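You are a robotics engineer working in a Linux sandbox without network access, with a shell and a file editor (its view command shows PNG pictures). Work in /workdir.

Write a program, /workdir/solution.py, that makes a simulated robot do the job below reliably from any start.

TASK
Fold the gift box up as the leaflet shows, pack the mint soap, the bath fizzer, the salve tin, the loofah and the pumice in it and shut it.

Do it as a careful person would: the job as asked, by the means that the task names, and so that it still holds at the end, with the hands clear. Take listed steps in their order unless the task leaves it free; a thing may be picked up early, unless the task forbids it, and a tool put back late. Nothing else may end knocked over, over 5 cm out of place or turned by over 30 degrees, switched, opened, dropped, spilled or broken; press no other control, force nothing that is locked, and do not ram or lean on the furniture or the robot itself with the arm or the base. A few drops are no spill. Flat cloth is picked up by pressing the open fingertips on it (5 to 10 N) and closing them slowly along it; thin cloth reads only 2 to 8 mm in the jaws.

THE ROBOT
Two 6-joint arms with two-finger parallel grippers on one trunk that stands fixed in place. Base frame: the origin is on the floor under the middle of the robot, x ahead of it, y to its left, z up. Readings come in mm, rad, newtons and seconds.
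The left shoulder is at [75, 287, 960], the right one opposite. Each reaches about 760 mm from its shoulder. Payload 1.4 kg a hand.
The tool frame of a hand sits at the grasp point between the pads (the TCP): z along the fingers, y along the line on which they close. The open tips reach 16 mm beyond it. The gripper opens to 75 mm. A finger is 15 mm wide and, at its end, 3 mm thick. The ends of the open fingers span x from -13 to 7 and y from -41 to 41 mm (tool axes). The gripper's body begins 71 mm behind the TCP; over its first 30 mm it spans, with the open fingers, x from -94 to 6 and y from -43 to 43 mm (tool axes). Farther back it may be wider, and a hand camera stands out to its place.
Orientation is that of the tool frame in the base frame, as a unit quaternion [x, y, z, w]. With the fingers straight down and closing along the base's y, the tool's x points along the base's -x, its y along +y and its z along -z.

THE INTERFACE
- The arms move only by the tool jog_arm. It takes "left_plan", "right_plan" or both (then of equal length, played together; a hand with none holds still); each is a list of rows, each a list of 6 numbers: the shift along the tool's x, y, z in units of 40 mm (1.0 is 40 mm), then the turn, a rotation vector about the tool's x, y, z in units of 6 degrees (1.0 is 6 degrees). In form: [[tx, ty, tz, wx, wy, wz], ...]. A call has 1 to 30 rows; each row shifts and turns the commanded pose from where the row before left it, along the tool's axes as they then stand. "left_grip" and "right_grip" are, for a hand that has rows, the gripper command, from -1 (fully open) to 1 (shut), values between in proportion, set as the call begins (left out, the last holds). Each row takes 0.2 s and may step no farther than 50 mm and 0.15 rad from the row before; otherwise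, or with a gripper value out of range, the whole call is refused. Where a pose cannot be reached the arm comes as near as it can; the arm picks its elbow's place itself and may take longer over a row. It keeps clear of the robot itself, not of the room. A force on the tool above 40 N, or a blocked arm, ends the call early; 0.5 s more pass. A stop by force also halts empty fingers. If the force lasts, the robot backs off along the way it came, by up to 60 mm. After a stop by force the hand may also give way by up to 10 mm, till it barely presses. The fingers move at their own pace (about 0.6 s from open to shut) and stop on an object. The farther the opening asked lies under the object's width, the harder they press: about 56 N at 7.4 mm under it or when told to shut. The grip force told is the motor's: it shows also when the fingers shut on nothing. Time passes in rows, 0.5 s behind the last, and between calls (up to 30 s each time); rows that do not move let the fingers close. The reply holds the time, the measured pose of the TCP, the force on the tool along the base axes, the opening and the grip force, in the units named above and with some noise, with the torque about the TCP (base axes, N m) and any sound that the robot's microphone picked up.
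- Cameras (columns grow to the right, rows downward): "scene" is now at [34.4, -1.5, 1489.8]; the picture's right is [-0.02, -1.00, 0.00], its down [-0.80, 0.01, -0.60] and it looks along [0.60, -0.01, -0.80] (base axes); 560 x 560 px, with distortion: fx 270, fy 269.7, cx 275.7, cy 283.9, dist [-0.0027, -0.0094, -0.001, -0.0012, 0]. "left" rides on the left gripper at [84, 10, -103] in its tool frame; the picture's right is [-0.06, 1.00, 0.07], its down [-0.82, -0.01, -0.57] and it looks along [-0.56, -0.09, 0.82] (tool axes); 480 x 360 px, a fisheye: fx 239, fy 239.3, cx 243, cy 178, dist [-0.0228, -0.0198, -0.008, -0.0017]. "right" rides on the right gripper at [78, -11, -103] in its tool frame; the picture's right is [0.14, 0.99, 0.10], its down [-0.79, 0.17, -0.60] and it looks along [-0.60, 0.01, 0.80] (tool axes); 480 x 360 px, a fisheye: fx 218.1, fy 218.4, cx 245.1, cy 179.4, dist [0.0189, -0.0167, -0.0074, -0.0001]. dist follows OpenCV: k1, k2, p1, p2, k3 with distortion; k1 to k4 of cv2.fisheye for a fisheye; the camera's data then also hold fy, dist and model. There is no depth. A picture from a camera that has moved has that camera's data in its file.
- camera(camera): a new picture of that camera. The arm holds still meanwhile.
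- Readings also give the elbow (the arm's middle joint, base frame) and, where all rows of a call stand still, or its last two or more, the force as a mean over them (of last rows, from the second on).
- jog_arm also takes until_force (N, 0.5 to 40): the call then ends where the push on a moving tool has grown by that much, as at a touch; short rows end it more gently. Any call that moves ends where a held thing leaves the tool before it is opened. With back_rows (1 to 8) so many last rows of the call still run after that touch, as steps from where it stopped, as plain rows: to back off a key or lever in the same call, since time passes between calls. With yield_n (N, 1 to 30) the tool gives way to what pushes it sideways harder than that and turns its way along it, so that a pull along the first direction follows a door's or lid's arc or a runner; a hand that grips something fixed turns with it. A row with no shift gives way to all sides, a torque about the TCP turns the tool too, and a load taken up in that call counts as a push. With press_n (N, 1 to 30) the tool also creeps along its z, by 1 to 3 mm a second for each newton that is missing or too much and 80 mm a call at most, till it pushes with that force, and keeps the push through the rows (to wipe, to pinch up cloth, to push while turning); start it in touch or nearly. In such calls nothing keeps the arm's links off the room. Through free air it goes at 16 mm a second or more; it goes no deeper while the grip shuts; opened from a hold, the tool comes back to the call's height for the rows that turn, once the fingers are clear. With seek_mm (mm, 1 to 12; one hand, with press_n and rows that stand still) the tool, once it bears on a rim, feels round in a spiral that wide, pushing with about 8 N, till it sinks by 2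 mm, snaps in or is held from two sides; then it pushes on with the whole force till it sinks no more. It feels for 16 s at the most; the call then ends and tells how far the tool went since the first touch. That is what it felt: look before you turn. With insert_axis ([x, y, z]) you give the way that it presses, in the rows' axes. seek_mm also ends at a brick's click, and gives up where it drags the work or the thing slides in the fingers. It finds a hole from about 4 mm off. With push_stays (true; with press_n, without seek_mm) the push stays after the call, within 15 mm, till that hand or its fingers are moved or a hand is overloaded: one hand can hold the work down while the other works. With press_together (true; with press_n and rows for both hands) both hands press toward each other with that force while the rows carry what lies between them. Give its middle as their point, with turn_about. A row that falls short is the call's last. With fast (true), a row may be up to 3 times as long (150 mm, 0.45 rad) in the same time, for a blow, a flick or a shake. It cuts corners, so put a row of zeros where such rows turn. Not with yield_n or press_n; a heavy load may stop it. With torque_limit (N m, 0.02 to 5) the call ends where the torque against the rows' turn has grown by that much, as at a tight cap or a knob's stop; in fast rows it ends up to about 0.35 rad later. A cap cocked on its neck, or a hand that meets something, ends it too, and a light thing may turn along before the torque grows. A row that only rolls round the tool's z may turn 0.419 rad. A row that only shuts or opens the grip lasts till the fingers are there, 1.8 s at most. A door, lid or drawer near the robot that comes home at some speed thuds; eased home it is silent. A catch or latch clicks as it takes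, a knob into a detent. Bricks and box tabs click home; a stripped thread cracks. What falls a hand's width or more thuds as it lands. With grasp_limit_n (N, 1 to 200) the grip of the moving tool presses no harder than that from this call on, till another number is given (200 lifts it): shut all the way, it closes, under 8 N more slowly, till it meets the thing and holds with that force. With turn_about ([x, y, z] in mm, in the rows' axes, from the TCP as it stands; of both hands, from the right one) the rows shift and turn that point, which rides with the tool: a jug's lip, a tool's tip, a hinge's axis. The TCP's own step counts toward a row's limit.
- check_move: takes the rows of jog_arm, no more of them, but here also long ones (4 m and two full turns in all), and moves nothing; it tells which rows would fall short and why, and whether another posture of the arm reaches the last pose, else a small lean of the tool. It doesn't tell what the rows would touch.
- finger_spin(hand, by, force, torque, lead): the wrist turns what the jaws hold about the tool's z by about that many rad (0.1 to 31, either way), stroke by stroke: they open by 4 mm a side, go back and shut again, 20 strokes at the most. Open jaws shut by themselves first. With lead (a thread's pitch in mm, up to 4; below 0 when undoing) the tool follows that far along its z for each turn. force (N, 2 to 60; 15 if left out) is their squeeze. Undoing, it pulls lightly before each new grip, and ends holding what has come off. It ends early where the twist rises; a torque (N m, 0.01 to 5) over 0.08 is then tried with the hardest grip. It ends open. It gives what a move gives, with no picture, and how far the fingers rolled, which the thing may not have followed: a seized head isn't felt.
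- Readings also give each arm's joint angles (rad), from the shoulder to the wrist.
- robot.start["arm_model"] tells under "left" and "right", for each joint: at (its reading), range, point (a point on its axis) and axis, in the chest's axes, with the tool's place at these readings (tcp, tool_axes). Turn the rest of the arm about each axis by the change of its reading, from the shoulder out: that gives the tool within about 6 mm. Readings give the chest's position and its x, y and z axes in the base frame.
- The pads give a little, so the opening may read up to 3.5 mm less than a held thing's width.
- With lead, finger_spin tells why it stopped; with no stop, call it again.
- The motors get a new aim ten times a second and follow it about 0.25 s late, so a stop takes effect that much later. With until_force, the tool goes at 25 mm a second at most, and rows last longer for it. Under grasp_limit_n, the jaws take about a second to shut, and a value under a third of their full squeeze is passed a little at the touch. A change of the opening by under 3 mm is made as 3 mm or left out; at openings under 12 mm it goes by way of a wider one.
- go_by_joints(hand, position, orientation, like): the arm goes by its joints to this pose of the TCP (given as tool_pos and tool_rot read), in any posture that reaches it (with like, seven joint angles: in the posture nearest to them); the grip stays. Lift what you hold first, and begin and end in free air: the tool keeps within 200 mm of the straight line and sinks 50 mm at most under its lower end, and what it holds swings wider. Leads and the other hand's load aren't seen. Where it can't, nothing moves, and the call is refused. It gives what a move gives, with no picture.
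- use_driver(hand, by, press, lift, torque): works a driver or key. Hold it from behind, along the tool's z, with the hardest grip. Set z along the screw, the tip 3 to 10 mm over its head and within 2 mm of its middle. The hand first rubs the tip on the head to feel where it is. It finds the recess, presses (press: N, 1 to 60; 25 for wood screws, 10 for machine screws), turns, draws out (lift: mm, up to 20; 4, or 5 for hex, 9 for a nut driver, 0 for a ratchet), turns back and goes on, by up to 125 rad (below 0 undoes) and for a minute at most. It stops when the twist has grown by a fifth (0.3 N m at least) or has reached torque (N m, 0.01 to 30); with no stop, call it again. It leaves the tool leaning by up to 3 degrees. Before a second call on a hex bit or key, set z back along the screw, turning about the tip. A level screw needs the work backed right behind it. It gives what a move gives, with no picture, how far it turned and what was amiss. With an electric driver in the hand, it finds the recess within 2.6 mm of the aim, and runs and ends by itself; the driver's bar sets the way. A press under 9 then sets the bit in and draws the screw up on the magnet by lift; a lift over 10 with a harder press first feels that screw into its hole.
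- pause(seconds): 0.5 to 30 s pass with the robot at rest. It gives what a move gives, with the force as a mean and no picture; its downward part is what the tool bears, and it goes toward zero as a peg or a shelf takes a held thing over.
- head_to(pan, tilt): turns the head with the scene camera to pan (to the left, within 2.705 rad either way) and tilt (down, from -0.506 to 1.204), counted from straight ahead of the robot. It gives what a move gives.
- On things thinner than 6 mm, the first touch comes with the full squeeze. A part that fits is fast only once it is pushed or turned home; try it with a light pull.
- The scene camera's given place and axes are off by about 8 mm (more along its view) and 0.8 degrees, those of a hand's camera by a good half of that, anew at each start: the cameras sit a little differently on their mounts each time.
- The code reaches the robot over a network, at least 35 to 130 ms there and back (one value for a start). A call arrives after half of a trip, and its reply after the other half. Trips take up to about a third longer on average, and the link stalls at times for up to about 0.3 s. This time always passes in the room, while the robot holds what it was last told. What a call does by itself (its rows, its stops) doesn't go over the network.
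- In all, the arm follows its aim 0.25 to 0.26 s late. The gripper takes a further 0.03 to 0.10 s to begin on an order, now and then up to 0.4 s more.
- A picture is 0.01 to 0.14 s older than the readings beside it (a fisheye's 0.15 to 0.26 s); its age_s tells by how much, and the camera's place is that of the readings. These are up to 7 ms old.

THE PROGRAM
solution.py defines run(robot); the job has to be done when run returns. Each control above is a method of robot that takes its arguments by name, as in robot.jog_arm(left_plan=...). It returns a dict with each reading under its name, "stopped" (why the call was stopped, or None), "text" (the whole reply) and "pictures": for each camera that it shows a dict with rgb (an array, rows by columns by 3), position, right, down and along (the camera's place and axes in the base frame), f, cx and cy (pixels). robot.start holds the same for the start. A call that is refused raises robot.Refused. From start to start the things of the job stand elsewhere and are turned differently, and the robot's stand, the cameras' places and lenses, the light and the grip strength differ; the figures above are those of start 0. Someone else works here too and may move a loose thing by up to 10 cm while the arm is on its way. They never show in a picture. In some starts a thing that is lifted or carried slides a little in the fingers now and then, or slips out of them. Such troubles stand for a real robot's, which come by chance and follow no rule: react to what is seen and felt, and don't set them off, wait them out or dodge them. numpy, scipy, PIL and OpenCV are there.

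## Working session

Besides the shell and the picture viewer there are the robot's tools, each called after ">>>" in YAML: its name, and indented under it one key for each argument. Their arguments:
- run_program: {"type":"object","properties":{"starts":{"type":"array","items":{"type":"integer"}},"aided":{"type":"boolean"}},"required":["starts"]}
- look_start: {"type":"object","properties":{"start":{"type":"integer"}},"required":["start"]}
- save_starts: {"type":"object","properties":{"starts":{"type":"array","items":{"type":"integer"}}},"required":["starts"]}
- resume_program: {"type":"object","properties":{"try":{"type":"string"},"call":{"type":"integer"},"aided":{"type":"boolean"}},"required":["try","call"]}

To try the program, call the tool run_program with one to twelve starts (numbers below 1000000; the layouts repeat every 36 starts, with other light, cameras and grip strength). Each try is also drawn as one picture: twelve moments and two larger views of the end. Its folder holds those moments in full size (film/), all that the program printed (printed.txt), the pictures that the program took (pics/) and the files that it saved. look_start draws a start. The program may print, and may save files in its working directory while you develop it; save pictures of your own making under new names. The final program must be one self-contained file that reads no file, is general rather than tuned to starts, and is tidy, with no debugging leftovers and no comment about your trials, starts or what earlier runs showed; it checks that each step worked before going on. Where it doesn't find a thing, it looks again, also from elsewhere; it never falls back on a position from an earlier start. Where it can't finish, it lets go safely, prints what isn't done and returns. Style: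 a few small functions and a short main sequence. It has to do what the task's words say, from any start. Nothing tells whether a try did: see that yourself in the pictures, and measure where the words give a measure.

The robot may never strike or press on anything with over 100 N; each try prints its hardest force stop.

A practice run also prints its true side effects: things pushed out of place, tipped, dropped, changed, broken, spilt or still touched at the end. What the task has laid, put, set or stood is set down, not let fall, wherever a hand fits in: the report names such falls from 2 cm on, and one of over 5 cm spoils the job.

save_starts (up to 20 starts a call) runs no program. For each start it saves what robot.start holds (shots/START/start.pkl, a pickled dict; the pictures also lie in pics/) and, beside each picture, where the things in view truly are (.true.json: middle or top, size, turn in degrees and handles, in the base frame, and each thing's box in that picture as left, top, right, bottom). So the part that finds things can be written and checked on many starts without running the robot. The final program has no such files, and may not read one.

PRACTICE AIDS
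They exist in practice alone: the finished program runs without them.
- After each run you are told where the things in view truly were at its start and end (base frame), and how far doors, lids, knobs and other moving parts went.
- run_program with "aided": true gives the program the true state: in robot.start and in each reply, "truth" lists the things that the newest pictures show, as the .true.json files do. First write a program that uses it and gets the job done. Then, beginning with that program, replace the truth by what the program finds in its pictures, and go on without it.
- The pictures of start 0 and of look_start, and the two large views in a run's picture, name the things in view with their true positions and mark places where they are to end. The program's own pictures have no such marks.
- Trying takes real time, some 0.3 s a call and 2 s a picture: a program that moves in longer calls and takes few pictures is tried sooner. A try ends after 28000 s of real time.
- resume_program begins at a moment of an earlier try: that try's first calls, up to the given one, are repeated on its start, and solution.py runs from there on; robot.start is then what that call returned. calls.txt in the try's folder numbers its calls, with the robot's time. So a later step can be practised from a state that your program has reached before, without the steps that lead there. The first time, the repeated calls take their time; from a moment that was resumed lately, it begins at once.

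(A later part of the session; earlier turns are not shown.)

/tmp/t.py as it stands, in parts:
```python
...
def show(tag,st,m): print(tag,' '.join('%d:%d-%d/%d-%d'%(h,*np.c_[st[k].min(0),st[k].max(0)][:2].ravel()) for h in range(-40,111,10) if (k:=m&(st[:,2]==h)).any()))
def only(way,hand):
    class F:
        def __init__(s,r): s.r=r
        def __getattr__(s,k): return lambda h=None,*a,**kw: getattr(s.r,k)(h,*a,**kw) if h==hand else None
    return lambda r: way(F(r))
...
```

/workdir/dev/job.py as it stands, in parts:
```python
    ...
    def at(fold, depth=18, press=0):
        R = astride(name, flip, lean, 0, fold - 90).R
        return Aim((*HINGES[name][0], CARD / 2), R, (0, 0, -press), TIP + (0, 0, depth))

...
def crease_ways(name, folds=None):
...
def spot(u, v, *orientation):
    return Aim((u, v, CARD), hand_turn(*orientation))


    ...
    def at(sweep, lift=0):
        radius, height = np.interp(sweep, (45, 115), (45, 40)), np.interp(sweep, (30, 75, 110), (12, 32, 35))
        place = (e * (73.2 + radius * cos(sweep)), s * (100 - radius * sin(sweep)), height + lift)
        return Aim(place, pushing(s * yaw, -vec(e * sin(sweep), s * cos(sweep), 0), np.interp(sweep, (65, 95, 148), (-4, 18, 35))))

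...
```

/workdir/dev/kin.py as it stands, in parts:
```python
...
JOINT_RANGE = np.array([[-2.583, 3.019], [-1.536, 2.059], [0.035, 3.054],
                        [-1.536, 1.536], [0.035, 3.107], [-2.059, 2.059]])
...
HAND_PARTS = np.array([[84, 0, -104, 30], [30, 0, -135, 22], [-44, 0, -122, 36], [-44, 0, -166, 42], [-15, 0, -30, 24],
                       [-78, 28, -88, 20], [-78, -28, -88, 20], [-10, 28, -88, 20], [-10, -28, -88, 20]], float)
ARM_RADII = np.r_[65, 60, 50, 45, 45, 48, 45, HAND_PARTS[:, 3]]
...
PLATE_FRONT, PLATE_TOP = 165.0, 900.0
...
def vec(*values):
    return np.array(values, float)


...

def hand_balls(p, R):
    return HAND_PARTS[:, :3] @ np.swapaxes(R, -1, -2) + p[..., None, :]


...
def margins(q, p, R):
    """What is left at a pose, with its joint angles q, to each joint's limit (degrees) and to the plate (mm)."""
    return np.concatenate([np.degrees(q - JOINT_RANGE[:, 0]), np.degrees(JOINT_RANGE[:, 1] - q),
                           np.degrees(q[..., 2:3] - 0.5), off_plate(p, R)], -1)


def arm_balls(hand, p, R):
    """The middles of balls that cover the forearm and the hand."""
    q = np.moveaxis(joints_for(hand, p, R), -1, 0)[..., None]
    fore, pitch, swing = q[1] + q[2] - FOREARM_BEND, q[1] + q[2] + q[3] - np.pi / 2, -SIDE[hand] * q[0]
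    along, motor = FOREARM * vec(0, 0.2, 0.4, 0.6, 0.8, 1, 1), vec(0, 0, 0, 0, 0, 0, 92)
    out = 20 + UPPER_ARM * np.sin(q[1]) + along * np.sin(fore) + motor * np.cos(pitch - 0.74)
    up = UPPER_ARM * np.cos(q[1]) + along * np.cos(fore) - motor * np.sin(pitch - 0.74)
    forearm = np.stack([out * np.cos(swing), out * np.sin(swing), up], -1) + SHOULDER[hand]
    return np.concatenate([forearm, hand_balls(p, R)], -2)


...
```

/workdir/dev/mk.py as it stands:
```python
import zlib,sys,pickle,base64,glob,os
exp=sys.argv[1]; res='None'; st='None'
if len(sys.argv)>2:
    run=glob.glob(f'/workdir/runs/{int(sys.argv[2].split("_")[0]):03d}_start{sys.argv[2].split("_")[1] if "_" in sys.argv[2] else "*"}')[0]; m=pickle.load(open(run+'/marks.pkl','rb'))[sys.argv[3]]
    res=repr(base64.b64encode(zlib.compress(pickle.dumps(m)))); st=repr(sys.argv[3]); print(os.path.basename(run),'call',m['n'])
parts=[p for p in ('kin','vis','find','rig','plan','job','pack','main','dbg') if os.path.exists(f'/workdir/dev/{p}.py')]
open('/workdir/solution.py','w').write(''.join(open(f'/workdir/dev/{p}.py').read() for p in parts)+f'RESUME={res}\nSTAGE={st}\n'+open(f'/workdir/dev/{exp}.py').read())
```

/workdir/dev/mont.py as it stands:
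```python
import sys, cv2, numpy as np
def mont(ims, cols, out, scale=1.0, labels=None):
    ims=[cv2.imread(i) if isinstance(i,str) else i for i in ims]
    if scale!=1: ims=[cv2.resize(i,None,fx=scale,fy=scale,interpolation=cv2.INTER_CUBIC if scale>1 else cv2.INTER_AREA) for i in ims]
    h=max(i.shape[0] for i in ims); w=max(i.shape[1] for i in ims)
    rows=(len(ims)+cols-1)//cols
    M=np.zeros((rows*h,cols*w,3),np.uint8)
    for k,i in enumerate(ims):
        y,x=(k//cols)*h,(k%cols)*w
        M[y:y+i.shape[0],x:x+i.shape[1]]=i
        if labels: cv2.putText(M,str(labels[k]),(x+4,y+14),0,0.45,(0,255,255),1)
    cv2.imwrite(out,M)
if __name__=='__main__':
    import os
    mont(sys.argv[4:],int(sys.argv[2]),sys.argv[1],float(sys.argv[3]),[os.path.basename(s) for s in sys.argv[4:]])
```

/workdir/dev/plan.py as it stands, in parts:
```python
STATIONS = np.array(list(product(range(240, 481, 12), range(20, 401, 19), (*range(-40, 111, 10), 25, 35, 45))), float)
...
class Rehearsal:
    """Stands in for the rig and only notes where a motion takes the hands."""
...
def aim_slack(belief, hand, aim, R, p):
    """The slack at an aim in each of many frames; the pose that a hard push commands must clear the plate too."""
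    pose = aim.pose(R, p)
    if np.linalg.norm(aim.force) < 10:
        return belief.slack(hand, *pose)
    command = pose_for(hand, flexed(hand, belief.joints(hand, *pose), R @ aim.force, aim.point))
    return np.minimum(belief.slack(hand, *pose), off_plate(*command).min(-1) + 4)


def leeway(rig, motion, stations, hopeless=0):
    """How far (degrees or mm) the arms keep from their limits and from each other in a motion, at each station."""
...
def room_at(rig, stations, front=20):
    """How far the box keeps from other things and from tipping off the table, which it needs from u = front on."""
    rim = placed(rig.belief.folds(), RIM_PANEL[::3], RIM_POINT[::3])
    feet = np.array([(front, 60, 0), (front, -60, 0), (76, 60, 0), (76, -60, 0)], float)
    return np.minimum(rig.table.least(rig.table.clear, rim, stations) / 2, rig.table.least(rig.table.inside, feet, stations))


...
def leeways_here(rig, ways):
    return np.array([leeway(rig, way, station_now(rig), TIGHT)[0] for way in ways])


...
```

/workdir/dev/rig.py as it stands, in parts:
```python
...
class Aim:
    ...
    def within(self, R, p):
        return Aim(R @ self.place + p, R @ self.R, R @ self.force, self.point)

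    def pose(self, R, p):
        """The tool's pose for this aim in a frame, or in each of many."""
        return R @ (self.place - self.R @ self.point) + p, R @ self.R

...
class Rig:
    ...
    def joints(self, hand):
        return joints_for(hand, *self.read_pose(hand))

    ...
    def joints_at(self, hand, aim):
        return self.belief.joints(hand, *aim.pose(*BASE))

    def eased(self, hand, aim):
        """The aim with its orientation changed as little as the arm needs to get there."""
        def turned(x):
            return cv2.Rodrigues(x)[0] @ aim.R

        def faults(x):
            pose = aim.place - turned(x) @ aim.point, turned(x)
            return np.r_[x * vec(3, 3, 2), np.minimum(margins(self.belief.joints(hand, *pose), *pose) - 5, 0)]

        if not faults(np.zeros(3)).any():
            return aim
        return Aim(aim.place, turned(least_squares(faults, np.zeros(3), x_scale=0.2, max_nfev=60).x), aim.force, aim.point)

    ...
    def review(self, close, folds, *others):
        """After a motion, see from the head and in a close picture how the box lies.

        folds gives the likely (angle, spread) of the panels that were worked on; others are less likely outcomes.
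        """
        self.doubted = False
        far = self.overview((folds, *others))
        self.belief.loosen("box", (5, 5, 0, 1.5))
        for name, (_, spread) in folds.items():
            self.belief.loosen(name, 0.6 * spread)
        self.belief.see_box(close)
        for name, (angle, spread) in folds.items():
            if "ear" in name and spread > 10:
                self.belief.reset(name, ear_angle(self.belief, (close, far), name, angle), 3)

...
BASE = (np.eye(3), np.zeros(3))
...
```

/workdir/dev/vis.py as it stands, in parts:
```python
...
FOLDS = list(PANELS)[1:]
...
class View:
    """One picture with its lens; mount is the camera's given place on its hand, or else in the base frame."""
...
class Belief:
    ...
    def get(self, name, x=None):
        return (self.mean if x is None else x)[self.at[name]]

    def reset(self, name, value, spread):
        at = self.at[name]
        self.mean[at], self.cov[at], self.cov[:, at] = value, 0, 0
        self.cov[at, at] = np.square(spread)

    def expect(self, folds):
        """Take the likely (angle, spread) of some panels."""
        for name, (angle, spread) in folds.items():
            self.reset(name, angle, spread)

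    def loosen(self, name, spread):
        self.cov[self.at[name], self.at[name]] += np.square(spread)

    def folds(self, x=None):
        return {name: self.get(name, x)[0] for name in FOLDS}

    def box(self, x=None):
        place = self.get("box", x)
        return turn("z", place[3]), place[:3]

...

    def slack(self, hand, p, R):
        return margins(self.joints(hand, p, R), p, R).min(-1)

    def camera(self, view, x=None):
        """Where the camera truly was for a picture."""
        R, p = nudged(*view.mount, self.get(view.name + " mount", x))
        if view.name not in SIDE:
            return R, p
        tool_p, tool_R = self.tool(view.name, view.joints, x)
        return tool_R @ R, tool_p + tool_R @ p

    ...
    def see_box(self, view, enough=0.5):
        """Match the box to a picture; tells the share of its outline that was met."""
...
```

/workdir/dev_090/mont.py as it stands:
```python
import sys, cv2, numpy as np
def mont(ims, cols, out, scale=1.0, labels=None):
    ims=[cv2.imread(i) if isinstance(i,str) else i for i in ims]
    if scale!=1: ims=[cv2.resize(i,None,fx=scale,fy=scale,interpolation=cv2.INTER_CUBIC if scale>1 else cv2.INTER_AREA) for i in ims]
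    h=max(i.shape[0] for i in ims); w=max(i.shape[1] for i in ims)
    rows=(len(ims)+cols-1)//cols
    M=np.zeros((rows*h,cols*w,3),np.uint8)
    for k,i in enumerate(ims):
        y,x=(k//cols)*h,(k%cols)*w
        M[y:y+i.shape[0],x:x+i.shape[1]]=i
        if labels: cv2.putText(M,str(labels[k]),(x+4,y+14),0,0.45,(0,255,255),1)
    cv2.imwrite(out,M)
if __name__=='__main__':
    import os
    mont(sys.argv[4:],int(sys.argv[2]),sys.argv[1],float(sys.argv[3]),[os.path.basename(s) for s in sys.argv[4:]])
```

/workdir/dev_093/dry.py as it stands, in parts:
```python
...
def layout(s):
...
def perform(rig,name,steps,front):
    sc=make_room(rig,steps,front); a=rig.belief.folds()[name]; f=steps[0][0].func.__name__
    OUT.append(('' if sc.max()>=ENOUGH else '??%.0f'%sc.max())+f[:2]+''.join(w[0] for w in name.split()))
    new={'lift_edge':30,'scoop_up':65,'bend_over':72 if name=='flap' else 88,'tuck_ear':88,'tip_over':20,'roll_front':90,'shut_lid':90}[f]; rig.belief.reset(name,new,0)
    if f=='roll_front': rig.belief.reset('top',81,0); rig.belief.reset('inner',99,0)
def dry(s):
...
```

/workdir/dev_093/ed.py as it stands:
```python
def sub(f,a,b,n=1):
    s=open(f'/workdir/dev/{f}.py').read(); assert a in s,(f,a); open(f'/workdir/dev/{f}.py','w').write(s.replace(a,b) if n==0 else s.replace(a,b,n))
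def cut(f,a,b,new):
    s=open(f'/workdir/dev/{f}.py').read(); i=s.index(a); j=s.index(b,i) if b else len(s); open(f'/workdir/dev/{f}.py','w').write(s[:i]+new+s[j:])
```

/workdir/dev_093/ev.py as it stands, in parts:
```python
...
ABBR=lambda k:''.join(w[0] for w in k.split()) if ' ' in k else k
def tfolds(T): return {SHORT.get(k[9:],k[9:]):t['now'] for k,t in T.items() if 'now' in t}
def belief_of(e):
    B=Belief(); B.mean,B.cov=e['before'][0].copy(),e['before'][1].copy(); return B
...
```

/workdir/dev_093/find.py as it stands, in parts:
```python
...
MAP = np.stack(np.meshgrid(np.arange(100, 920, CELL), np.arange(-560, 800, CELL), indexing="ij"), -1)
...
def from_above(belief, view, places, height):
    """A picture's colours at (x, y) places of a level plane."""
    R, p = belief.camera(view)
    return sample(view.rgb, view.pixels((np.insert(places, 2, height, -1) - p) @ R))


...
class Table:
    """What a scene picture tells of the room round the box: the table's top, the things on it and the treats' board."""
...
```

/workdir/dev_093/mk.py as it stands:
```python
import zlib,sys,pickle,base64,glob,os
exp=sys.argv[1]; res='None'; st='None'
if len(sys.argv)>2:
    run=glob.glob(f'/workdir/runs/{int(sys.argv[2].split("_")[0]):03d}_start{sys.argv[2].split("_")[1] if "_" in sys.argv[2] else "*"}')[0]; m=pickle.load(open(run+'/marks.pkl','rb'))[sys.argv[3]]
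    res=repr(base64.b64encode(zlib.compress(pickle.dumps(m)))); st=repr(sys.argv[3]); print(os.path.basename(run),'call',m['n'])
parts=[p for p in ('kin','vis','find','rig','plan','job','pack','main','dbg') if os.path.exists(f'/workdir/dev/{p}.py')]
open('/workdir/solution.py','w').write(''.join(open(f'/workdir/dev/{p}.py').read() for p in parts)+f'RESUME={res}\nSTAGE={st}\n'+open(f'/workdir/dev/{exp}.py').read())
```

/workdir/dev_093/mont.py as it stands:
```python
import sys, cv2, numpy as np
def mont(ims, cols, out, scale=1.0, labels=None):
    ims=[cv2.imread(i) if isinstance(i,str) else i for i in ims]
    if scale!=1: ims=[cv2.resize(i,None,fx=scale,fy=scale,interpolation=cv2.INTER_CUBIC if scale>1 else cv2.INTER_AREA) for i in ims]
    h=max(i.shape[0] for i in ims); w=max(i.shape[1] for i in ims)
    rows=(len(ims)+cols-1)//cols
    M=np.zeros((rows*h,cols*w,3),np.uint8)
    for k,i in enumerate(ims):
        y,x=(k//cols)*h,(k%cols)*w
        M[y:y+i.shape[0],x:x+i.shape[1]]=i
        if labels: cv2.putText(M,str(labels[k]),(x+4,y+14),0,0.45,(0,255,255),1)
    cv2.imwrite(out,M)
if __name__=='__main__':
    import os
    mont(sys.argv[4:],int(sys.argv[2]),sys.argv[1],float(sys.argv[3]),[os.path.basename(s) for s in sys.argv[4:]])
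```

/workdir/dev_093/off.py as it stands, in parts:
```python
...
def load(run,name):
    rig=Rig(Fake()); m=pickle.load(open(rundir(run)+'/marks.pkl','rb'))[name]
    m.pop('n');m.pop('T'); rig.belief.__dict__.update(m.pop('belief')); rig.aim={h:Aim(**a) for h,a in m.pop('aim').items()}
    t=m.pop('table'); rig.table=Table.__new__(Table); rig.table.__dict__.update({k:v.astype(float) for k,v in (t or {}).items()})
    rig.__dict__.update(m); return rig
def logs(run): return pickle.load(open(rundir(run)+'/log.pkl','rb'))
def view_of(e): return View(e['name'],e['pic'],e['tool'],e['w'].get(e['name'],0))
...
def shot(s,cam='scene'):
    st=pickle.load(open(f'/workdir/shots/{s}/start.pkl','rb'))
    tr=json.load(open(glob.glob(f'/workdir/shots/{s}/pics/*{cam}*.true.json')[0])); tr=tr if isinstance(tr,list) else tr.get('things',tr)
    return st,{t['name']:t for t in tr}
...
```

```bash
cd /workdir; dev/L 4
```

```text
##### 096_start2 
box [379 147 742 -22]  ls=18
43 lift L 12 ls > ls=30  ls=65 ls=88 rs=18
118 lift L rs !! 127 row 6 (L hand): the force on the tool passed its limit at 4 
RECOVER stopped in row 6 (L ha rs=31/21  rs=40 rs=65 rs=88
191 tuck L lfe 75 > lfe=86 lbe=-13  [312 134 -20]
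231 tuck R rbe 0 > rbe=92/100 
254 tuck L lbe 0 > lbe=93/100  [360 115 30]
294 tuck R rfe 75 > rfe=90 
317 tip L front > front=18 
335 roll R 33 !! 355 row 1 (R hand): the held thing L the tool; the commande ~~ 370 click, click > front=90 top=95/81 inner=85/99 lfe=90 
379 carry ll [240 172 -40] >  rw=16 lw=24 lw=40 lw=65
474 bend L -10 lw > lw=93  rw=36 rw=65
530 bend L -10 rw > rw=93 
549 carry ll [336 96 70] >  flap=24/18 flap=39 flap=65
620 tip L back > back=22 
== mark pack 638 t=993 
639 carry ll [348 77 80] > ls=92 
661 take R [-274 89 9] lean0 pumi [1 3 9] put [-29 -52] [-2 2 -4] 
685 take R [-304 -46 9] lean0 mint [1 -2 9] put [-29 52] [2 0 -4] 
708 take R [-310 31 9] lean0 loof [2 2 11] put [31 -20] [4 1 -2] 
732 take R [-356 -28 9] lean0 salv [4 4 10] put [27 56] [-1 5 -3] 
755 take R [-246 18 9] lean8 bath [3 1 10] put [-29 0] [-2 1 -8] 
773 shut L !! 789 row 4 (R hand): the held thing L the tool; the commande > back=83/88 lid=95/91 flap=85 ls=92 lbe=90/99 rs=90 
== mark end 803 t=1270 
##### 096_start34 
box [462 60 744 34] 
27 lift R -22 ls > 
45 lift L 22 ls > ls=2/7 
62 lift L 22 ls > ls=6/12 
80 lift L 22 ls > ls=23 
97 lift R -22 rs > rs=2 
116 scoop L 22 ls > ls=60  [420 153 -10]
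157 bend L -10 ls > ls=88 lfe=-13 lbe=-13  rs=17 rs=28
214 carry ll [372 172 -10] >  rs=65 rs=88
271 tuck L lfe 75 > lfe=90/82  [384 172 30]
311 tuck R rfe 75 > rfe=88/92 
334 tuck L lbe 0 > lbe=92/100  [420 39 -20]
374 tuck R rbe 25 > rbe=91 
397 tip L front > front=24 
415 roll R 22 ~~ 445 click, click > front=90 top=81 inner=98 lfe=90 
456 carry rr [372 39 110] >  rw=4 rw=22 rw=38 rw=66
545 bend L rw !! 554 row 13 (L hand): the arm was blocked (forearm on the robot' 
RECOVER stopped in row 13 (L h rw=80/68 
561 bend L rw !! 569 row 13 (L hand): the arm was blocked (forearm on the robot' 
RECOVER stopped in row 13 (L h rw=84/68 
576 bend L 10 rw !! 585 row 13 (L hand): the force on the tool passed its limit at 
RECOVER stopped in row 13 (L h rw=86/81 
592 bend L 10 rw > rw=92 
612 carry ll [420 20 110] > ERR [-8 2 1 -1]  lw=26/19 lw=41 lw=64 [324 20 -10]
701 carry ll [288 248 -10] > front=90 
718 bend L -10 lw > lw=93/97 
739 carry ll [372 210 90] >  flap=11 flap=30 flap=66/71
811 tip L back > back=22 
== mark pack 829 t=1266 
830 carry ll [360 96 90] > ERR [-8 3 -1 -1] 
852 take R [-473 -70 9] lean0 mint [1 2 8] put [-29 -52] [0 -1 -5] 
877 take R [-313 -74 9] lean0 pumi [1 0 9] put [-25 48] [1 -1 -5] 
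902 take R [-365 -18 9] lean10 loof [-1 2 11] put [23 40] [1 -1 -2] 
926 take R [-376 -134 9] lean20 bath [-2 6 10] put [35 -44] [-5 0 -2] 
950 take R [-448 -1 9] lean0 salv [2 3 9] put [-21 -4] [1 0 -4] 
968 shut L !! 985 row 4 (R hand): the held thing L the tool; the commande > back=88 lid=95/89 flap=85 
== mark end 999 t=1535 
##### 096_start4 
box [401 113 733 5]  ls=18
44 lift L -12 ls > ls=30  ls=63
81 carry ll [336 191 -20] >  rs=17 ls=88/92 rs=30 rs=64 rs=88
189 tuck L lfe 100 > lfe=78/86 
212 tuck L lbe 25 > ls=89 lbe=91/98 
235 carry lr [276 324 80] > ls=89 
252 tuck L rbe 50 > rbe=91/100 
275 tuck L rfe 100 > rfe=88 
298 tip L front > front=18 ls=85/92 
316 carry lr [360 153 35] > rs=89 
333 roll R 22 ~~ 363 click, click > front=90 top=82 inner=97 ls=90 lfe=90 
374 carry ll [264 267 10] >  rw=20 lw=24 lw=65
450 bend L -10 lw > lw=93  rw=41 rw=65
510 bend L -10 rw > rw=93 
530 lift L flap > flap=22/-1 
547 lift L flap > flap=38/-22 
564 lift L flap > flap=39/-8 
581 lift L flap > 
598 lift L flap > flap=43/-11 
615 lift L flap > 
636 carry ll [348 96 70] >  flap=47/7 flap=47/42 flap=58 flap=71
END the card does not stay folded 
##### 096_start8 
box [440 180 736 -3]  ls=18
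44 lift L -12 ls > ls=30  ls=64
81 bend L -10 ls > ls=88 lfe=-13 lbe=-13/-17  rs=16
118 lift L rs > lbe=-13 rs=28 
135 carry ll [348 210 -10] > rs=28  rs=65 rs=88
192 tuck L lfe 100 > lfe=81 
215 tuck L lbe 25 > lbe=91/96  [432 248 -30]
256 tuck L rfe 75 > rfe=87  [300 172 -10]
297 tuck R rbe 25 > rbe=89/98  [408 172 0]
338 tip L front > front=16 
356 roll R 22 !! 376 row 1 (R hand): the held thing L the tool; the commande !! 377 row 2 (R hand): the held thing L the tool; the commande ~~ 387 click, click > front=90 top=80 inner=99 lfe=90 
398 carry ll [264 248 -30] >  rw=21 lw=11 lw=30 lw=65
486 bend L -10 lw > lw=93  rw=65
527 bend L -10 rw > rw=92  flap=21
564 carry ll [336 96 70] >  flap=66/71
602 tip L back > back=22 
== mark pack 621 t=951 
622 carry ll [348 96 80] > ls=91 lbe=87/94 
644 take R [-326 -64 9] lean0 pumi [3 2 10] put [-29 -52] [-3 -2 -4] 
667 take R [-132 -154 9] lean0 mint [-1 6 10] put [-29 52] [0 -4 -4] 
690 take R [-210 -185 9] lean8 bath [-1 7 10] put [31 56] [1 2 -7] 
713 take L [-220 -71 9] lean8 salv [4 -2 10] put [43 -56] [3 0 -8] 
740 take R [-287 -140 9] lean0 loof [1 -2 11] put [19 -16] [1 -3 -2] 
757 shut L > back=88 lid=95/90 flap=85 
== mark end 787 t=1223 
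```

```bash
cd /workdir; grep -h -o "blocked[^;]*" runs/096_start34/*.txt | head -3; cat runs/096_start34/printed.txt | head -5; dev/T 96_34 545-556; python3 - <<'EOF'
exec(open('/workdir/dev/off.py').read())
print([(i,e['n'],e['name'][0],np.round(e.get('shares',0),2).tolist()) for i,e in enumerate(logs('96_4')) if 530<e['n']<565])
rig=load('96_34','545'); f=rig.belief.folds(); W=crease_ways('right wing',f); sc=leeways_here(rig,W); print(sc)
for s in Rehearsal(W[int(np.argmax(sc[:4]))]).scenes[4:7]:
    a=s['left'].within(*rig.belief.box()); print(np.degrees(rig.joints_at('left',a)),np.round(arm_balls('left',*a.pose(*BASE))[[0,3,5,6]]).astype(int).tolist())
EOF
```

```text
blocked (forearm on the robot' 
blocked (forearm on the robot' 
546 l 205,-91,1 d 1,3,0 F 2,2,1 w44  [-6 1 0] 0.1
550 l 205,-92,2 d 0,1,1 F 0,1,0 w44  [-6 2 0] 0.1
551 l 205,-92,2 d 1,0,0 F 0,2,0 w44  
552 l 205,-92,2 d 0,-2,3 F 1,4,2 w44  
556 l 208,-28,102 d -3,-1,-1 F 0,-2,-3 w22 rw=80 [-6 -6 0] 3.1
[(89, 534, 'l', [0.99]), (90, 543, 'l', [0.96]), (91, 546, 's', [0.72, 0.72]), (92, 551, 'l', [0.92]), (93, 560, 'l', [0.94]), (94, 563, 's', [0.74, 0.74])]
[  11.   -14.8  -61.3  -92.     3.2  -26.1  -42.2 -115.8   -2.9   -5.8  -82.8  -69.8]
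[ 12.3  38.6 101.7  46.3  88.1 -57.7] [[219, 263, 1182], [332, 238, 1084], [407, 220, 1019], [467, 207, 951]]
[ 26.8  31.8 141.7 -18.7 117.  -51.6] [[179, 232, 1197], [221, 209, 1053], [248, 193, 957], [325, 150, 930]]
[ 35.2  57.3 146.9 -71.2 136.9 -60.6] [[242, 151, 1113], [210, 176, 967], [189, 194, 870], [260, 135, 874]]
```

```bash
cd /workdir; dev/W 96_4:90 96_4:91 96_4:93 96_4:94; grep -n "blocked" runs/096_start34/calls.txt | cut -c1-300 | head -3
```

```text
(no output)
```

View /tmp/a.png

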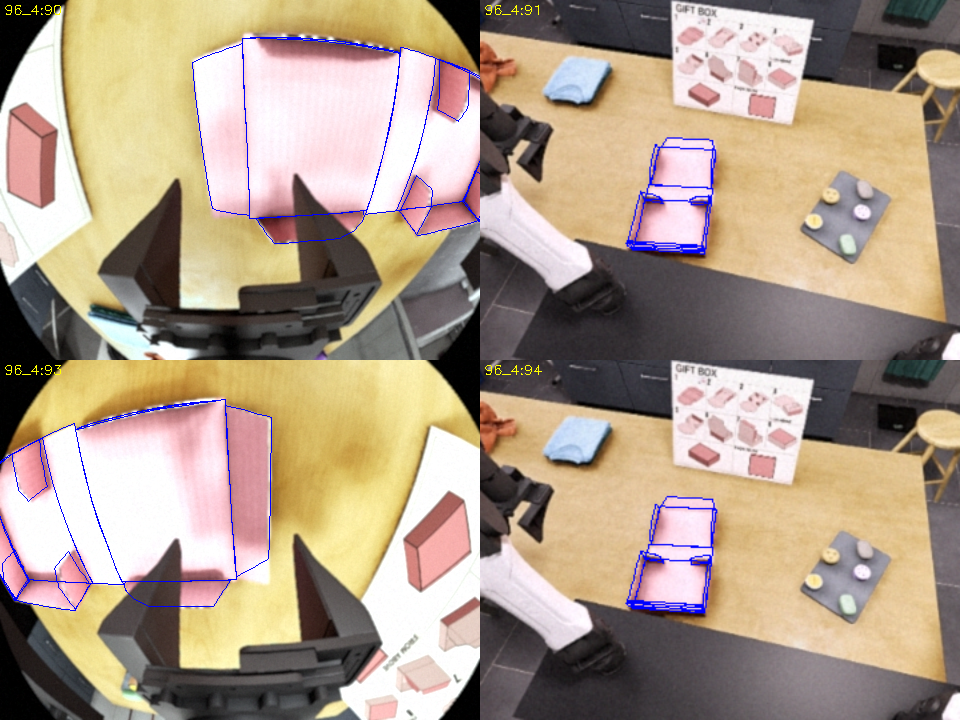

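```bash
cd /workdir; cat > /tmp/r.py <<'EOF'
exec(open('/workdir/dev/ev.py').read().split("if __name__")[0])
def cases(r):
    L=logs(r); out=[]
    for i,e in enumerate(L[:-1]):
        if e['where'][-1] not in('lift_edge','scoop_up') or L[i+1]['name']!='scene': continue
        f=L[i+1]; B0=belief_of(f); sd={k:B0.cov[B0.at[k][0],B0.at[k][0]]**.5 for k in FOLDS}; name=max(sd,key=sd.get); prior=B0.folds()[name]
        t=tfolds(f['T']).get(name,0); close,far=view_of(e),view_of(f); o={}
        S=deepcopy(B0); S.see_box(far); o['scene']=S.folds()[name]; S.loosen('box',(5,5,0,1.5))
        A=deepcopy(S); A.loosen(name,.6*sd[name]); A.see_box(close); o['now']=A.folds()[name]
        B=deepcopy(S); B.reset(name,prior,sd[name]); B.see_box(close); o['close']=B.folds()[name]
        B.see_box(far); o['close+scene']=B.folds()[name]
        C=deepcopy(S); C.reset(name,(prior+max(o['scene'],0))/2,sd[name]*.8); C.see_box(close); o['half']=C.folds()[name]
        out.append((r,i,name,t,prior,o))
    return out
from multiprocessing import Pool
with Pool(2) as p: R=sum(p.map(cases,['96_4','96_34','96_2','96_8','94_6','94_34','92_11','93_12'],1),[])
pickle.dump(R,open('/tmp/r.pkl','wb'))
for k in R[0][5]:
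    e=np.array([r[5][k]-r[3] for r in R if not (r[0]=='96_4' and r[1]>92)]); print(k,len(e),'%.1f %.1f'%(e.mean(),e.std()),(abs(e)>8).sum())
for r in R:
    if max(abs(v-r[3]) for k,v in r[5].items() if k!='scene')>7: print(r[0],r[1],ABBR(r[2]),'%.0f p%.0f'%(r[3],r[4]),[round(v) for v in r[5].values()])
EOF
OMP_NUM_THREADS=1 python3 /tmp/r.py
```

```text
scene 113 -0.3 4.9 13
now 113 0.6 3.1 1
close 113 0.9 2.5 1
close+scene 113 0.7 2.3 1
half 113 0.8 2.5 1
96_4 90 flap 22 p15 [-2, -1, 19, 20, 17]
96_4 93 flap 38 p15 [3, -22, 40, 41, 38]
96_4 96 flap 39 p15 [3, -8, 35, 36, -7]
96_4 99 flap 41 p15 [2, -8, 35, 37, -8]
96_4 102 flap 43 p15 [1, -11, 38, 40, -11]
96_4 105 flap 44 p15 [2, -13, 39, 41, -12]
96_4 111 flap 47 p15 [7, 7, 44, 45, 43]
96_34 105 lw 26 p15 [17, 19, 18, 22, 18]
94_6 85 lbe 85 p92 [92, 92, 92, 92, 92]
94_34 83 rw 0 p15 [10, 5, 6, 11, 6]
```

```bash
cd /workdir; dev/T 96_2 778-797; echo; dev/T 96_8 762-781; dev/T 96_2 124-129
```

```text
778 r -68,-10,77 d 0,0,0 F -3,2,2 w30  [-2 2 0] -0.1
779 r -68,-10,52 d -1,1,-3 F 2,-1,0 w30  
780 r -68,-10,52 d -1,2,-6 F -1,0,6 w24  
781 l 302,0,143 d -1,2,1 F -1,2,0 w0  
783 l 302,0,38 d 0,-1,0 F 0,1,1 w0  
784 l 175,0,168 d -8,1,-3 F 2,-4,0 w0 lid=8 [-2 2 1] -0.1 tilt1
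785 l 52,0,173 d 0,-1,2 F 2,-2,0 w0  [-2 2 3] -0.1 tilt2
786 l -16,0,132 d 0,1,3 F 0,0,2 w0 lid=48 
787 r -68,-10,52 d -2,0,-4 F 3,-2,2 w23  
788 l -34,0,101 d 4,1,9 F 4,-3,7 w0 lid=63 flap=63 [-3 1 2] -0.1 tilt1
790 r -68,-10,52 d -6,1,-5 F -2,1,1 w23 back=83 lid=65 flap=85 [-7 0 0] -1.1
790 r -68,-10,52 d -6,1,-5 F -2,1,1 w23  
791 l -43,0,72 d 1,0,6 F 1,1,8 w0 lid=79 flap=105 [-8 -1 0] -1.1
792 r -84,-10,82 d 1,-1,-2 F 2,-2,-2 w23 lid=86 flap=91 [-14 0 0] -2.1
793 r -138,-10,122 d 3,-3,-4 F 2,-2,0 w23  
794 l -47,0,52 d 3,2,-3 F 2,3,12 w0 lid=95 flap=85 
796 l -47,0,182 d -2,1,-5 F 1,1,-2 w0  

762 r -68,-10,78 d 1,-1,2 F 0,1,3 w30  [-5 0 -1] -0.9
763 r -68,-10,78 d -1,1,0 F -1,1,0 w30  
764 r -68,-10,52 d -3,3,-3 F 2,0,4 w30  
765 r -68,-10,52 d -2,4,-5 F 0,-1,6 w22 back=20 [-6 0 -1] -0.9
766 l 301,0,145 d 0,3,1 F -3,3,0 w0  
768 l 301,0,40 d 2,-1,3 F 0,0,1 w0  
769 l 175,0,168 d -8,3,-1 F 3,-1,0 w0 lid=8 [-6 0 1] -0.9 tilt1
770 l 52,0,173 d -3,1,0 F 1,3,0 w0  [-6 0 2] -0.9 tilt2
771 l -16,0,132 d 1,1,2 F 1,1,3 w0 lid=47 [-7 0 1] -0.9 tilt2
772 r -68,-10,52 d -3,3,-5 F 0,0,4 w22  
773 l -34,0,101 d 4,2,6 F 5,4,6 w0 back=90 lid=62 flap=65 [-8 -1 -1] -1.9
774 r -68,-10,52 d -6,4,-6 F -3,3,3 w21 back=85 lid=68 flap=91 [-11 -1 -1] -0.9
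775 l -43,0,72 d 3,-2,5 F 2,1,5 w0 back=88 lid=81 flap=103 [-16 -2 -1] -0.9
776 r -84,-10,82 d 0,1,-3 F -1,2,0 w21 lid=83 flap=92 [-19 -1 -1] -1.9
777 r -139,-10,122 d 1,0,-2 F 2,0,-2 w21  
778 l -48,0,52 d 7,1,-2 F 0,-2,13 w0 lid=95 flap=85 
780 l -48,0,182 d 0,1,-3 F 0,0,-1 w0  
124 l 0,-70,26 d -1,0,1 F -2,1,1 w75  [ 0 -2 -1] 0.7
125 l 0,-70,3 d 0,-3,-1 F -1,2,26 w75  
126 l 0,-70,3 d 0,-3,-1 F 1,1,25 w69  [ 0 -3 -1] 0.7
129 l -2,-73,131 d -1,-4,-7 F 2,0,-2 w74 rs=31 [-1 3 -1] -0.3
```

```bash
cd /workdir; cat > /tmp/e.py <<'EOF'
exec(open('/workdir/dev/ed.py').read())
cut('rig','''        self.belief.loosen("box", (5, 5, 0, 1.5))''','''        for name, (angle, spread) in folds.items():
            if "ear"''','''        finer = deepcopy(self.belief)
        finer.loosen("box", (5, 5, 0, 1.5))
        finer.expect({} if others else folds)
        if finer.see_box(close) >= 0.5:
            self.belief = finer
''')
cut('kin','def hand_balls','def arm_balls','')
sub('kin','''    return np.concatenate([forearm, hand_balls(p, R)], -2)
''','''    return np.concatenate([forearm, HAND_PARTS[:, :3] @ np.swapaxes(R, -1, -2) + p[..., None, :]], -2)


def off_plate(hand, p, R):
    """How far the arm's parts keep from the robot's own mounting plate."""
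    balls = arm_balls(hand, p, R)
    return np.maximum(balls[..., 0] - PLATE_FRONT, balls[..., 2] - PLATE_TOP) - ARM_RADII
''')
cut('vis','    def slack(self','    def camera(self','''    def margins(self, hand, p, R):
        """What is left at a pose to each joint's limit and to full stretch (degrees), and to the plate (mm)."""
        q = self.joints(hand, p, R)
        angles = np.concatenate([q - JOINT_RANGE[:, 0], JOINT_RANGE[:, 1] - q, q[..., 2:3] - 0.5], -1)
        return np.concatenate([np.degrees(angles), off_plate(hand, p, R)], -1)

    def slack(self, hand, p, R):
        return self.margins(hand, p, R).min(-1)

''')
cut('rig','            pose = aim.place - turned(x)','        if not faults','''            left = self.belief.margins(hand, aim.place - turned(x) @ aim.point, turned(x))
            return np.r_[x * vec(3, 3, 2), np.minimum(left - 5, 0)]

''')
sub('plan','off_plate(*command)','off_plate(hand, *command)')
sub('dry',"'bend_over':72 if","'lock_tabs':81,'bend_over':72 if")
EOF
python3 /tmp/e.py; python3 dev/mk.py e1; cat /tmp/t.py | head -40; OMP_NUM_THREADS=1 timeout 550 python3 dev/dry.py 34 5 9 21
```

```text
exec(open('/workdir/dev/dry.py').read().split("if __name__")[0])
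def show(tag,st,m): print(tag,' '.join('%d:%d-%d/%d-%d'%(h,*np.c_[st[k].min(0),st[k].max(0)][:2].ravel()) for h in range(-40,111,10) if (k:=m&(st[:,2]==h)).any()))
def only(way,hand):
    class F:
        def __init__(s,r): s.r=r
        def __getattr__(s,k): return lambda h=None,*a,**kw: getattr(s.r,k)(h,*a,**kw) if h==hand else None
    return lambda r: way(F(r))
rig=load('93_9','27'); rig.table=Table(rig.belief,view_of(logs('93_9')[7]))
for n in FOLDS:
    if 'side' in n or 'ear' in n and n!='right back ear': rig.belief.reset(n,88,0)
st=STATIONS[room_at(rig,STATIONS,-20)>4]; rng=np.random.default_rng(0)
for hand in SIDE:
    for yaw in (0,25,50,85,-25):
        w=partial(tuck_ear,hand=hand,name='right back ear',angle=-14,yaw=yaw); l=leeway(rig,only(partial(w,held=spot(0,0)),hand),st); s2=st[l>8]
        if len(s2) and yaw in(0,50,-25):
            res=[]
            for _ in range(120):
                h=(rng.choice([-100,-50,-20,0,150,200]),rng.choice([-60,-30,0,30,60]),rng.integers(-9,10)*10,rng.integers(-1,5)*9,rng.integers(-4,5)*9)
                if np.hypot(*h[3:])<42: l=leeway(rig,partial(w,held=spot(*h)),s2[::max(1,len(s2)//150)]); res.append(((l>7).sum(),[int(x) for x in h],s2[::max(1,len(s2)//150)][l.argmax()].astype(int).tolist()))
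            print(hand,yaw,len(s2),[(int(a),b,c) for a,b,c in sorted(res)[::-1][:3]])
rig=layout(5)
for n in FOLDS:
    if 'side' in n or 'ear' in n: rig.belief.reset(n,88,0)
rig.belief.reset('front',20,0); st=STATIONS[room_at(rig,STATIONS,-72)>0]
for lean in (10,22,33,40):
    for hand,flip in SIDE.items():
        show(f'{hand}{lean}',st,leeway(rig,only(partial(roll_front,hand=hand,flip=flip,lean=lean,held=spot(0,0)),hand),st)>3)
34 [461 59 34] lils scls [420 153 -10] bels lirs scrs bers tulfe [384 153 30] turfe tulbe [360 58 -20] turbe [420 58 -10] tif rof [372 58 90] lirw lilw sclw [372 58 110] scrw [348 20 10] [300 305 0] berw belw [372 210 90] lif scf bef tib shl 52s
5 [275 277 86] lirs scrs [240 248 20] [300 324 -30] lils scls bels [276 267 0] bers tulbe [300 362 -40] tulfe [264 191 0] [264 362 100] turbe turfe tif **over 33s
9 [431 202 49] lils scls lirs [360 248 -10] bels scrs bers tulfe tulbe [384 172 25] turfe **ears 22s
21 [415 214 32] lils scls lirs [348 267 -10] scrs bels bers tulfe tulbe [396 172 20] turfe [276 286 60] turbe [408 248 10] tif rof [300 286 -10] lirw lilw sclw belw scrw berw [360 96 70] lif scf bef tib shl 40s
carries [9, 6, 2, 6] time 52
```

```bash
cd /workdir; cat > /tmp/m.py <<'EOF'
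exec(open('/workdir/dev/dry.py').read().split("if __name__")[0])
def draw(rig,v):
    im=from_above(rig.belief,v,MAP,rig.belief.get('box')[2])[...,::-1].astype(np.uint8).copy(); im=cv2.resize(im,None,fx=2,fy=2)
    for m,c in ((rig.table.inside>0,(0,160,0)),(rig.table.clear==0,(0,0,255))):
        cs,_=cv2.findContours(cv2.resize(m.astype(np.uint8),None,fx=2,fy=2),cv2.RETR_LIST,1); cv2.drawContours(im,cs,-1,c,1)
    for x in range(200,700,100):
        for y in range(-200,600,100): cv2.circle(im,(int((y+560)/2),int((x-100)/2)),3 if (x,y)==(300,0) else 1,(255,0,0),-1)
    return im[::-1,::-1][60:,:520].copy()
r9=load('93_9','27'); v9=view_of(logs('93_9')[7]); r9.table=Table(r9.belief,v9)
r5=layout(5); v5=View('scene',shot(5)[0]['pictures']['scene'])
cv2.imwrite('/tmp/a.png',np.hstack([draw(r9,v9),draw(r5,v5)]))
EOF
python3 /tmp/m.py
```

```text
(no output)
```

View /tmp/a.png

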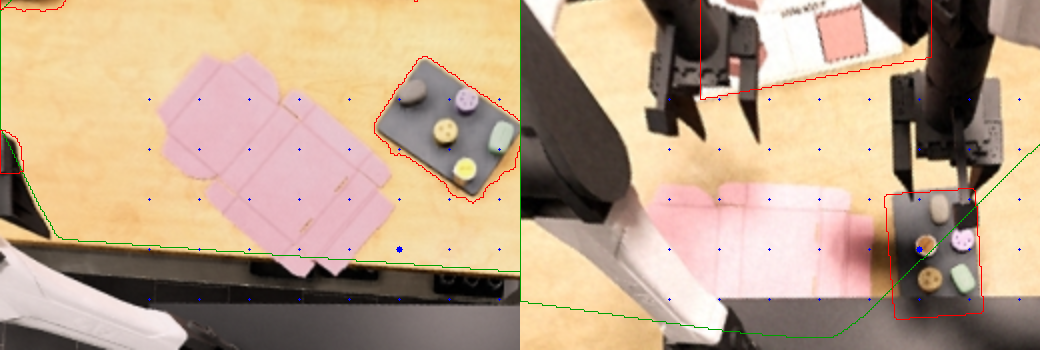

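```bash
cd /workdir; cat > /tmp/t2.py <<'EOF'
exec(open('/tmp/t.py').read().split("st=STATIONS")[0])
st=STATIONS[room_at(rig,STATIONS,-20)>2]; rng=np.random.default_rng(1)
for yaw in (0,25,50,85,120,-25):
    w=partial(tuck_ear,hand='left',name='right back ear',angle=-14,yaw=yaw); l=leeway(rig,only(partial(w,held=spot(0,0)),'left'),st); s2=st[l>6]; show(str(yaw),st,l>6)
    if len(s2):
        res=[]; s2=s2[::max(1,len(s2)//250)]
        for _ in range(250):
            h=(rng.choice([-170,-140,-110,-60,0,50]),rng.choice([-80,-40,0,40,80]),rng.integers(-9,10)*10,rng.integers(-1,6)*9,rng.integers(-5,6)*9)
            if np.hypot(*h[3:])<50 and (h[0]<-120 or abs(h[1])<50): l=leeway(rig,partial(w,held=spot(*h)),s2,-5); res.append(((l>6).sum(),round(l.max()),[int(x) for x in h],s2[l.argmax()].astype(int).tolist()))
        print('  ',[(int(a),*b) for a,*b in sorted(res)[::-1][:3]],flush=True)
EOF
OMP_NUM_THREADS=1 nice python3 /tmp/t2.py > /tmp/t2.txt 2>&1 &
```

```text
(no output)
```

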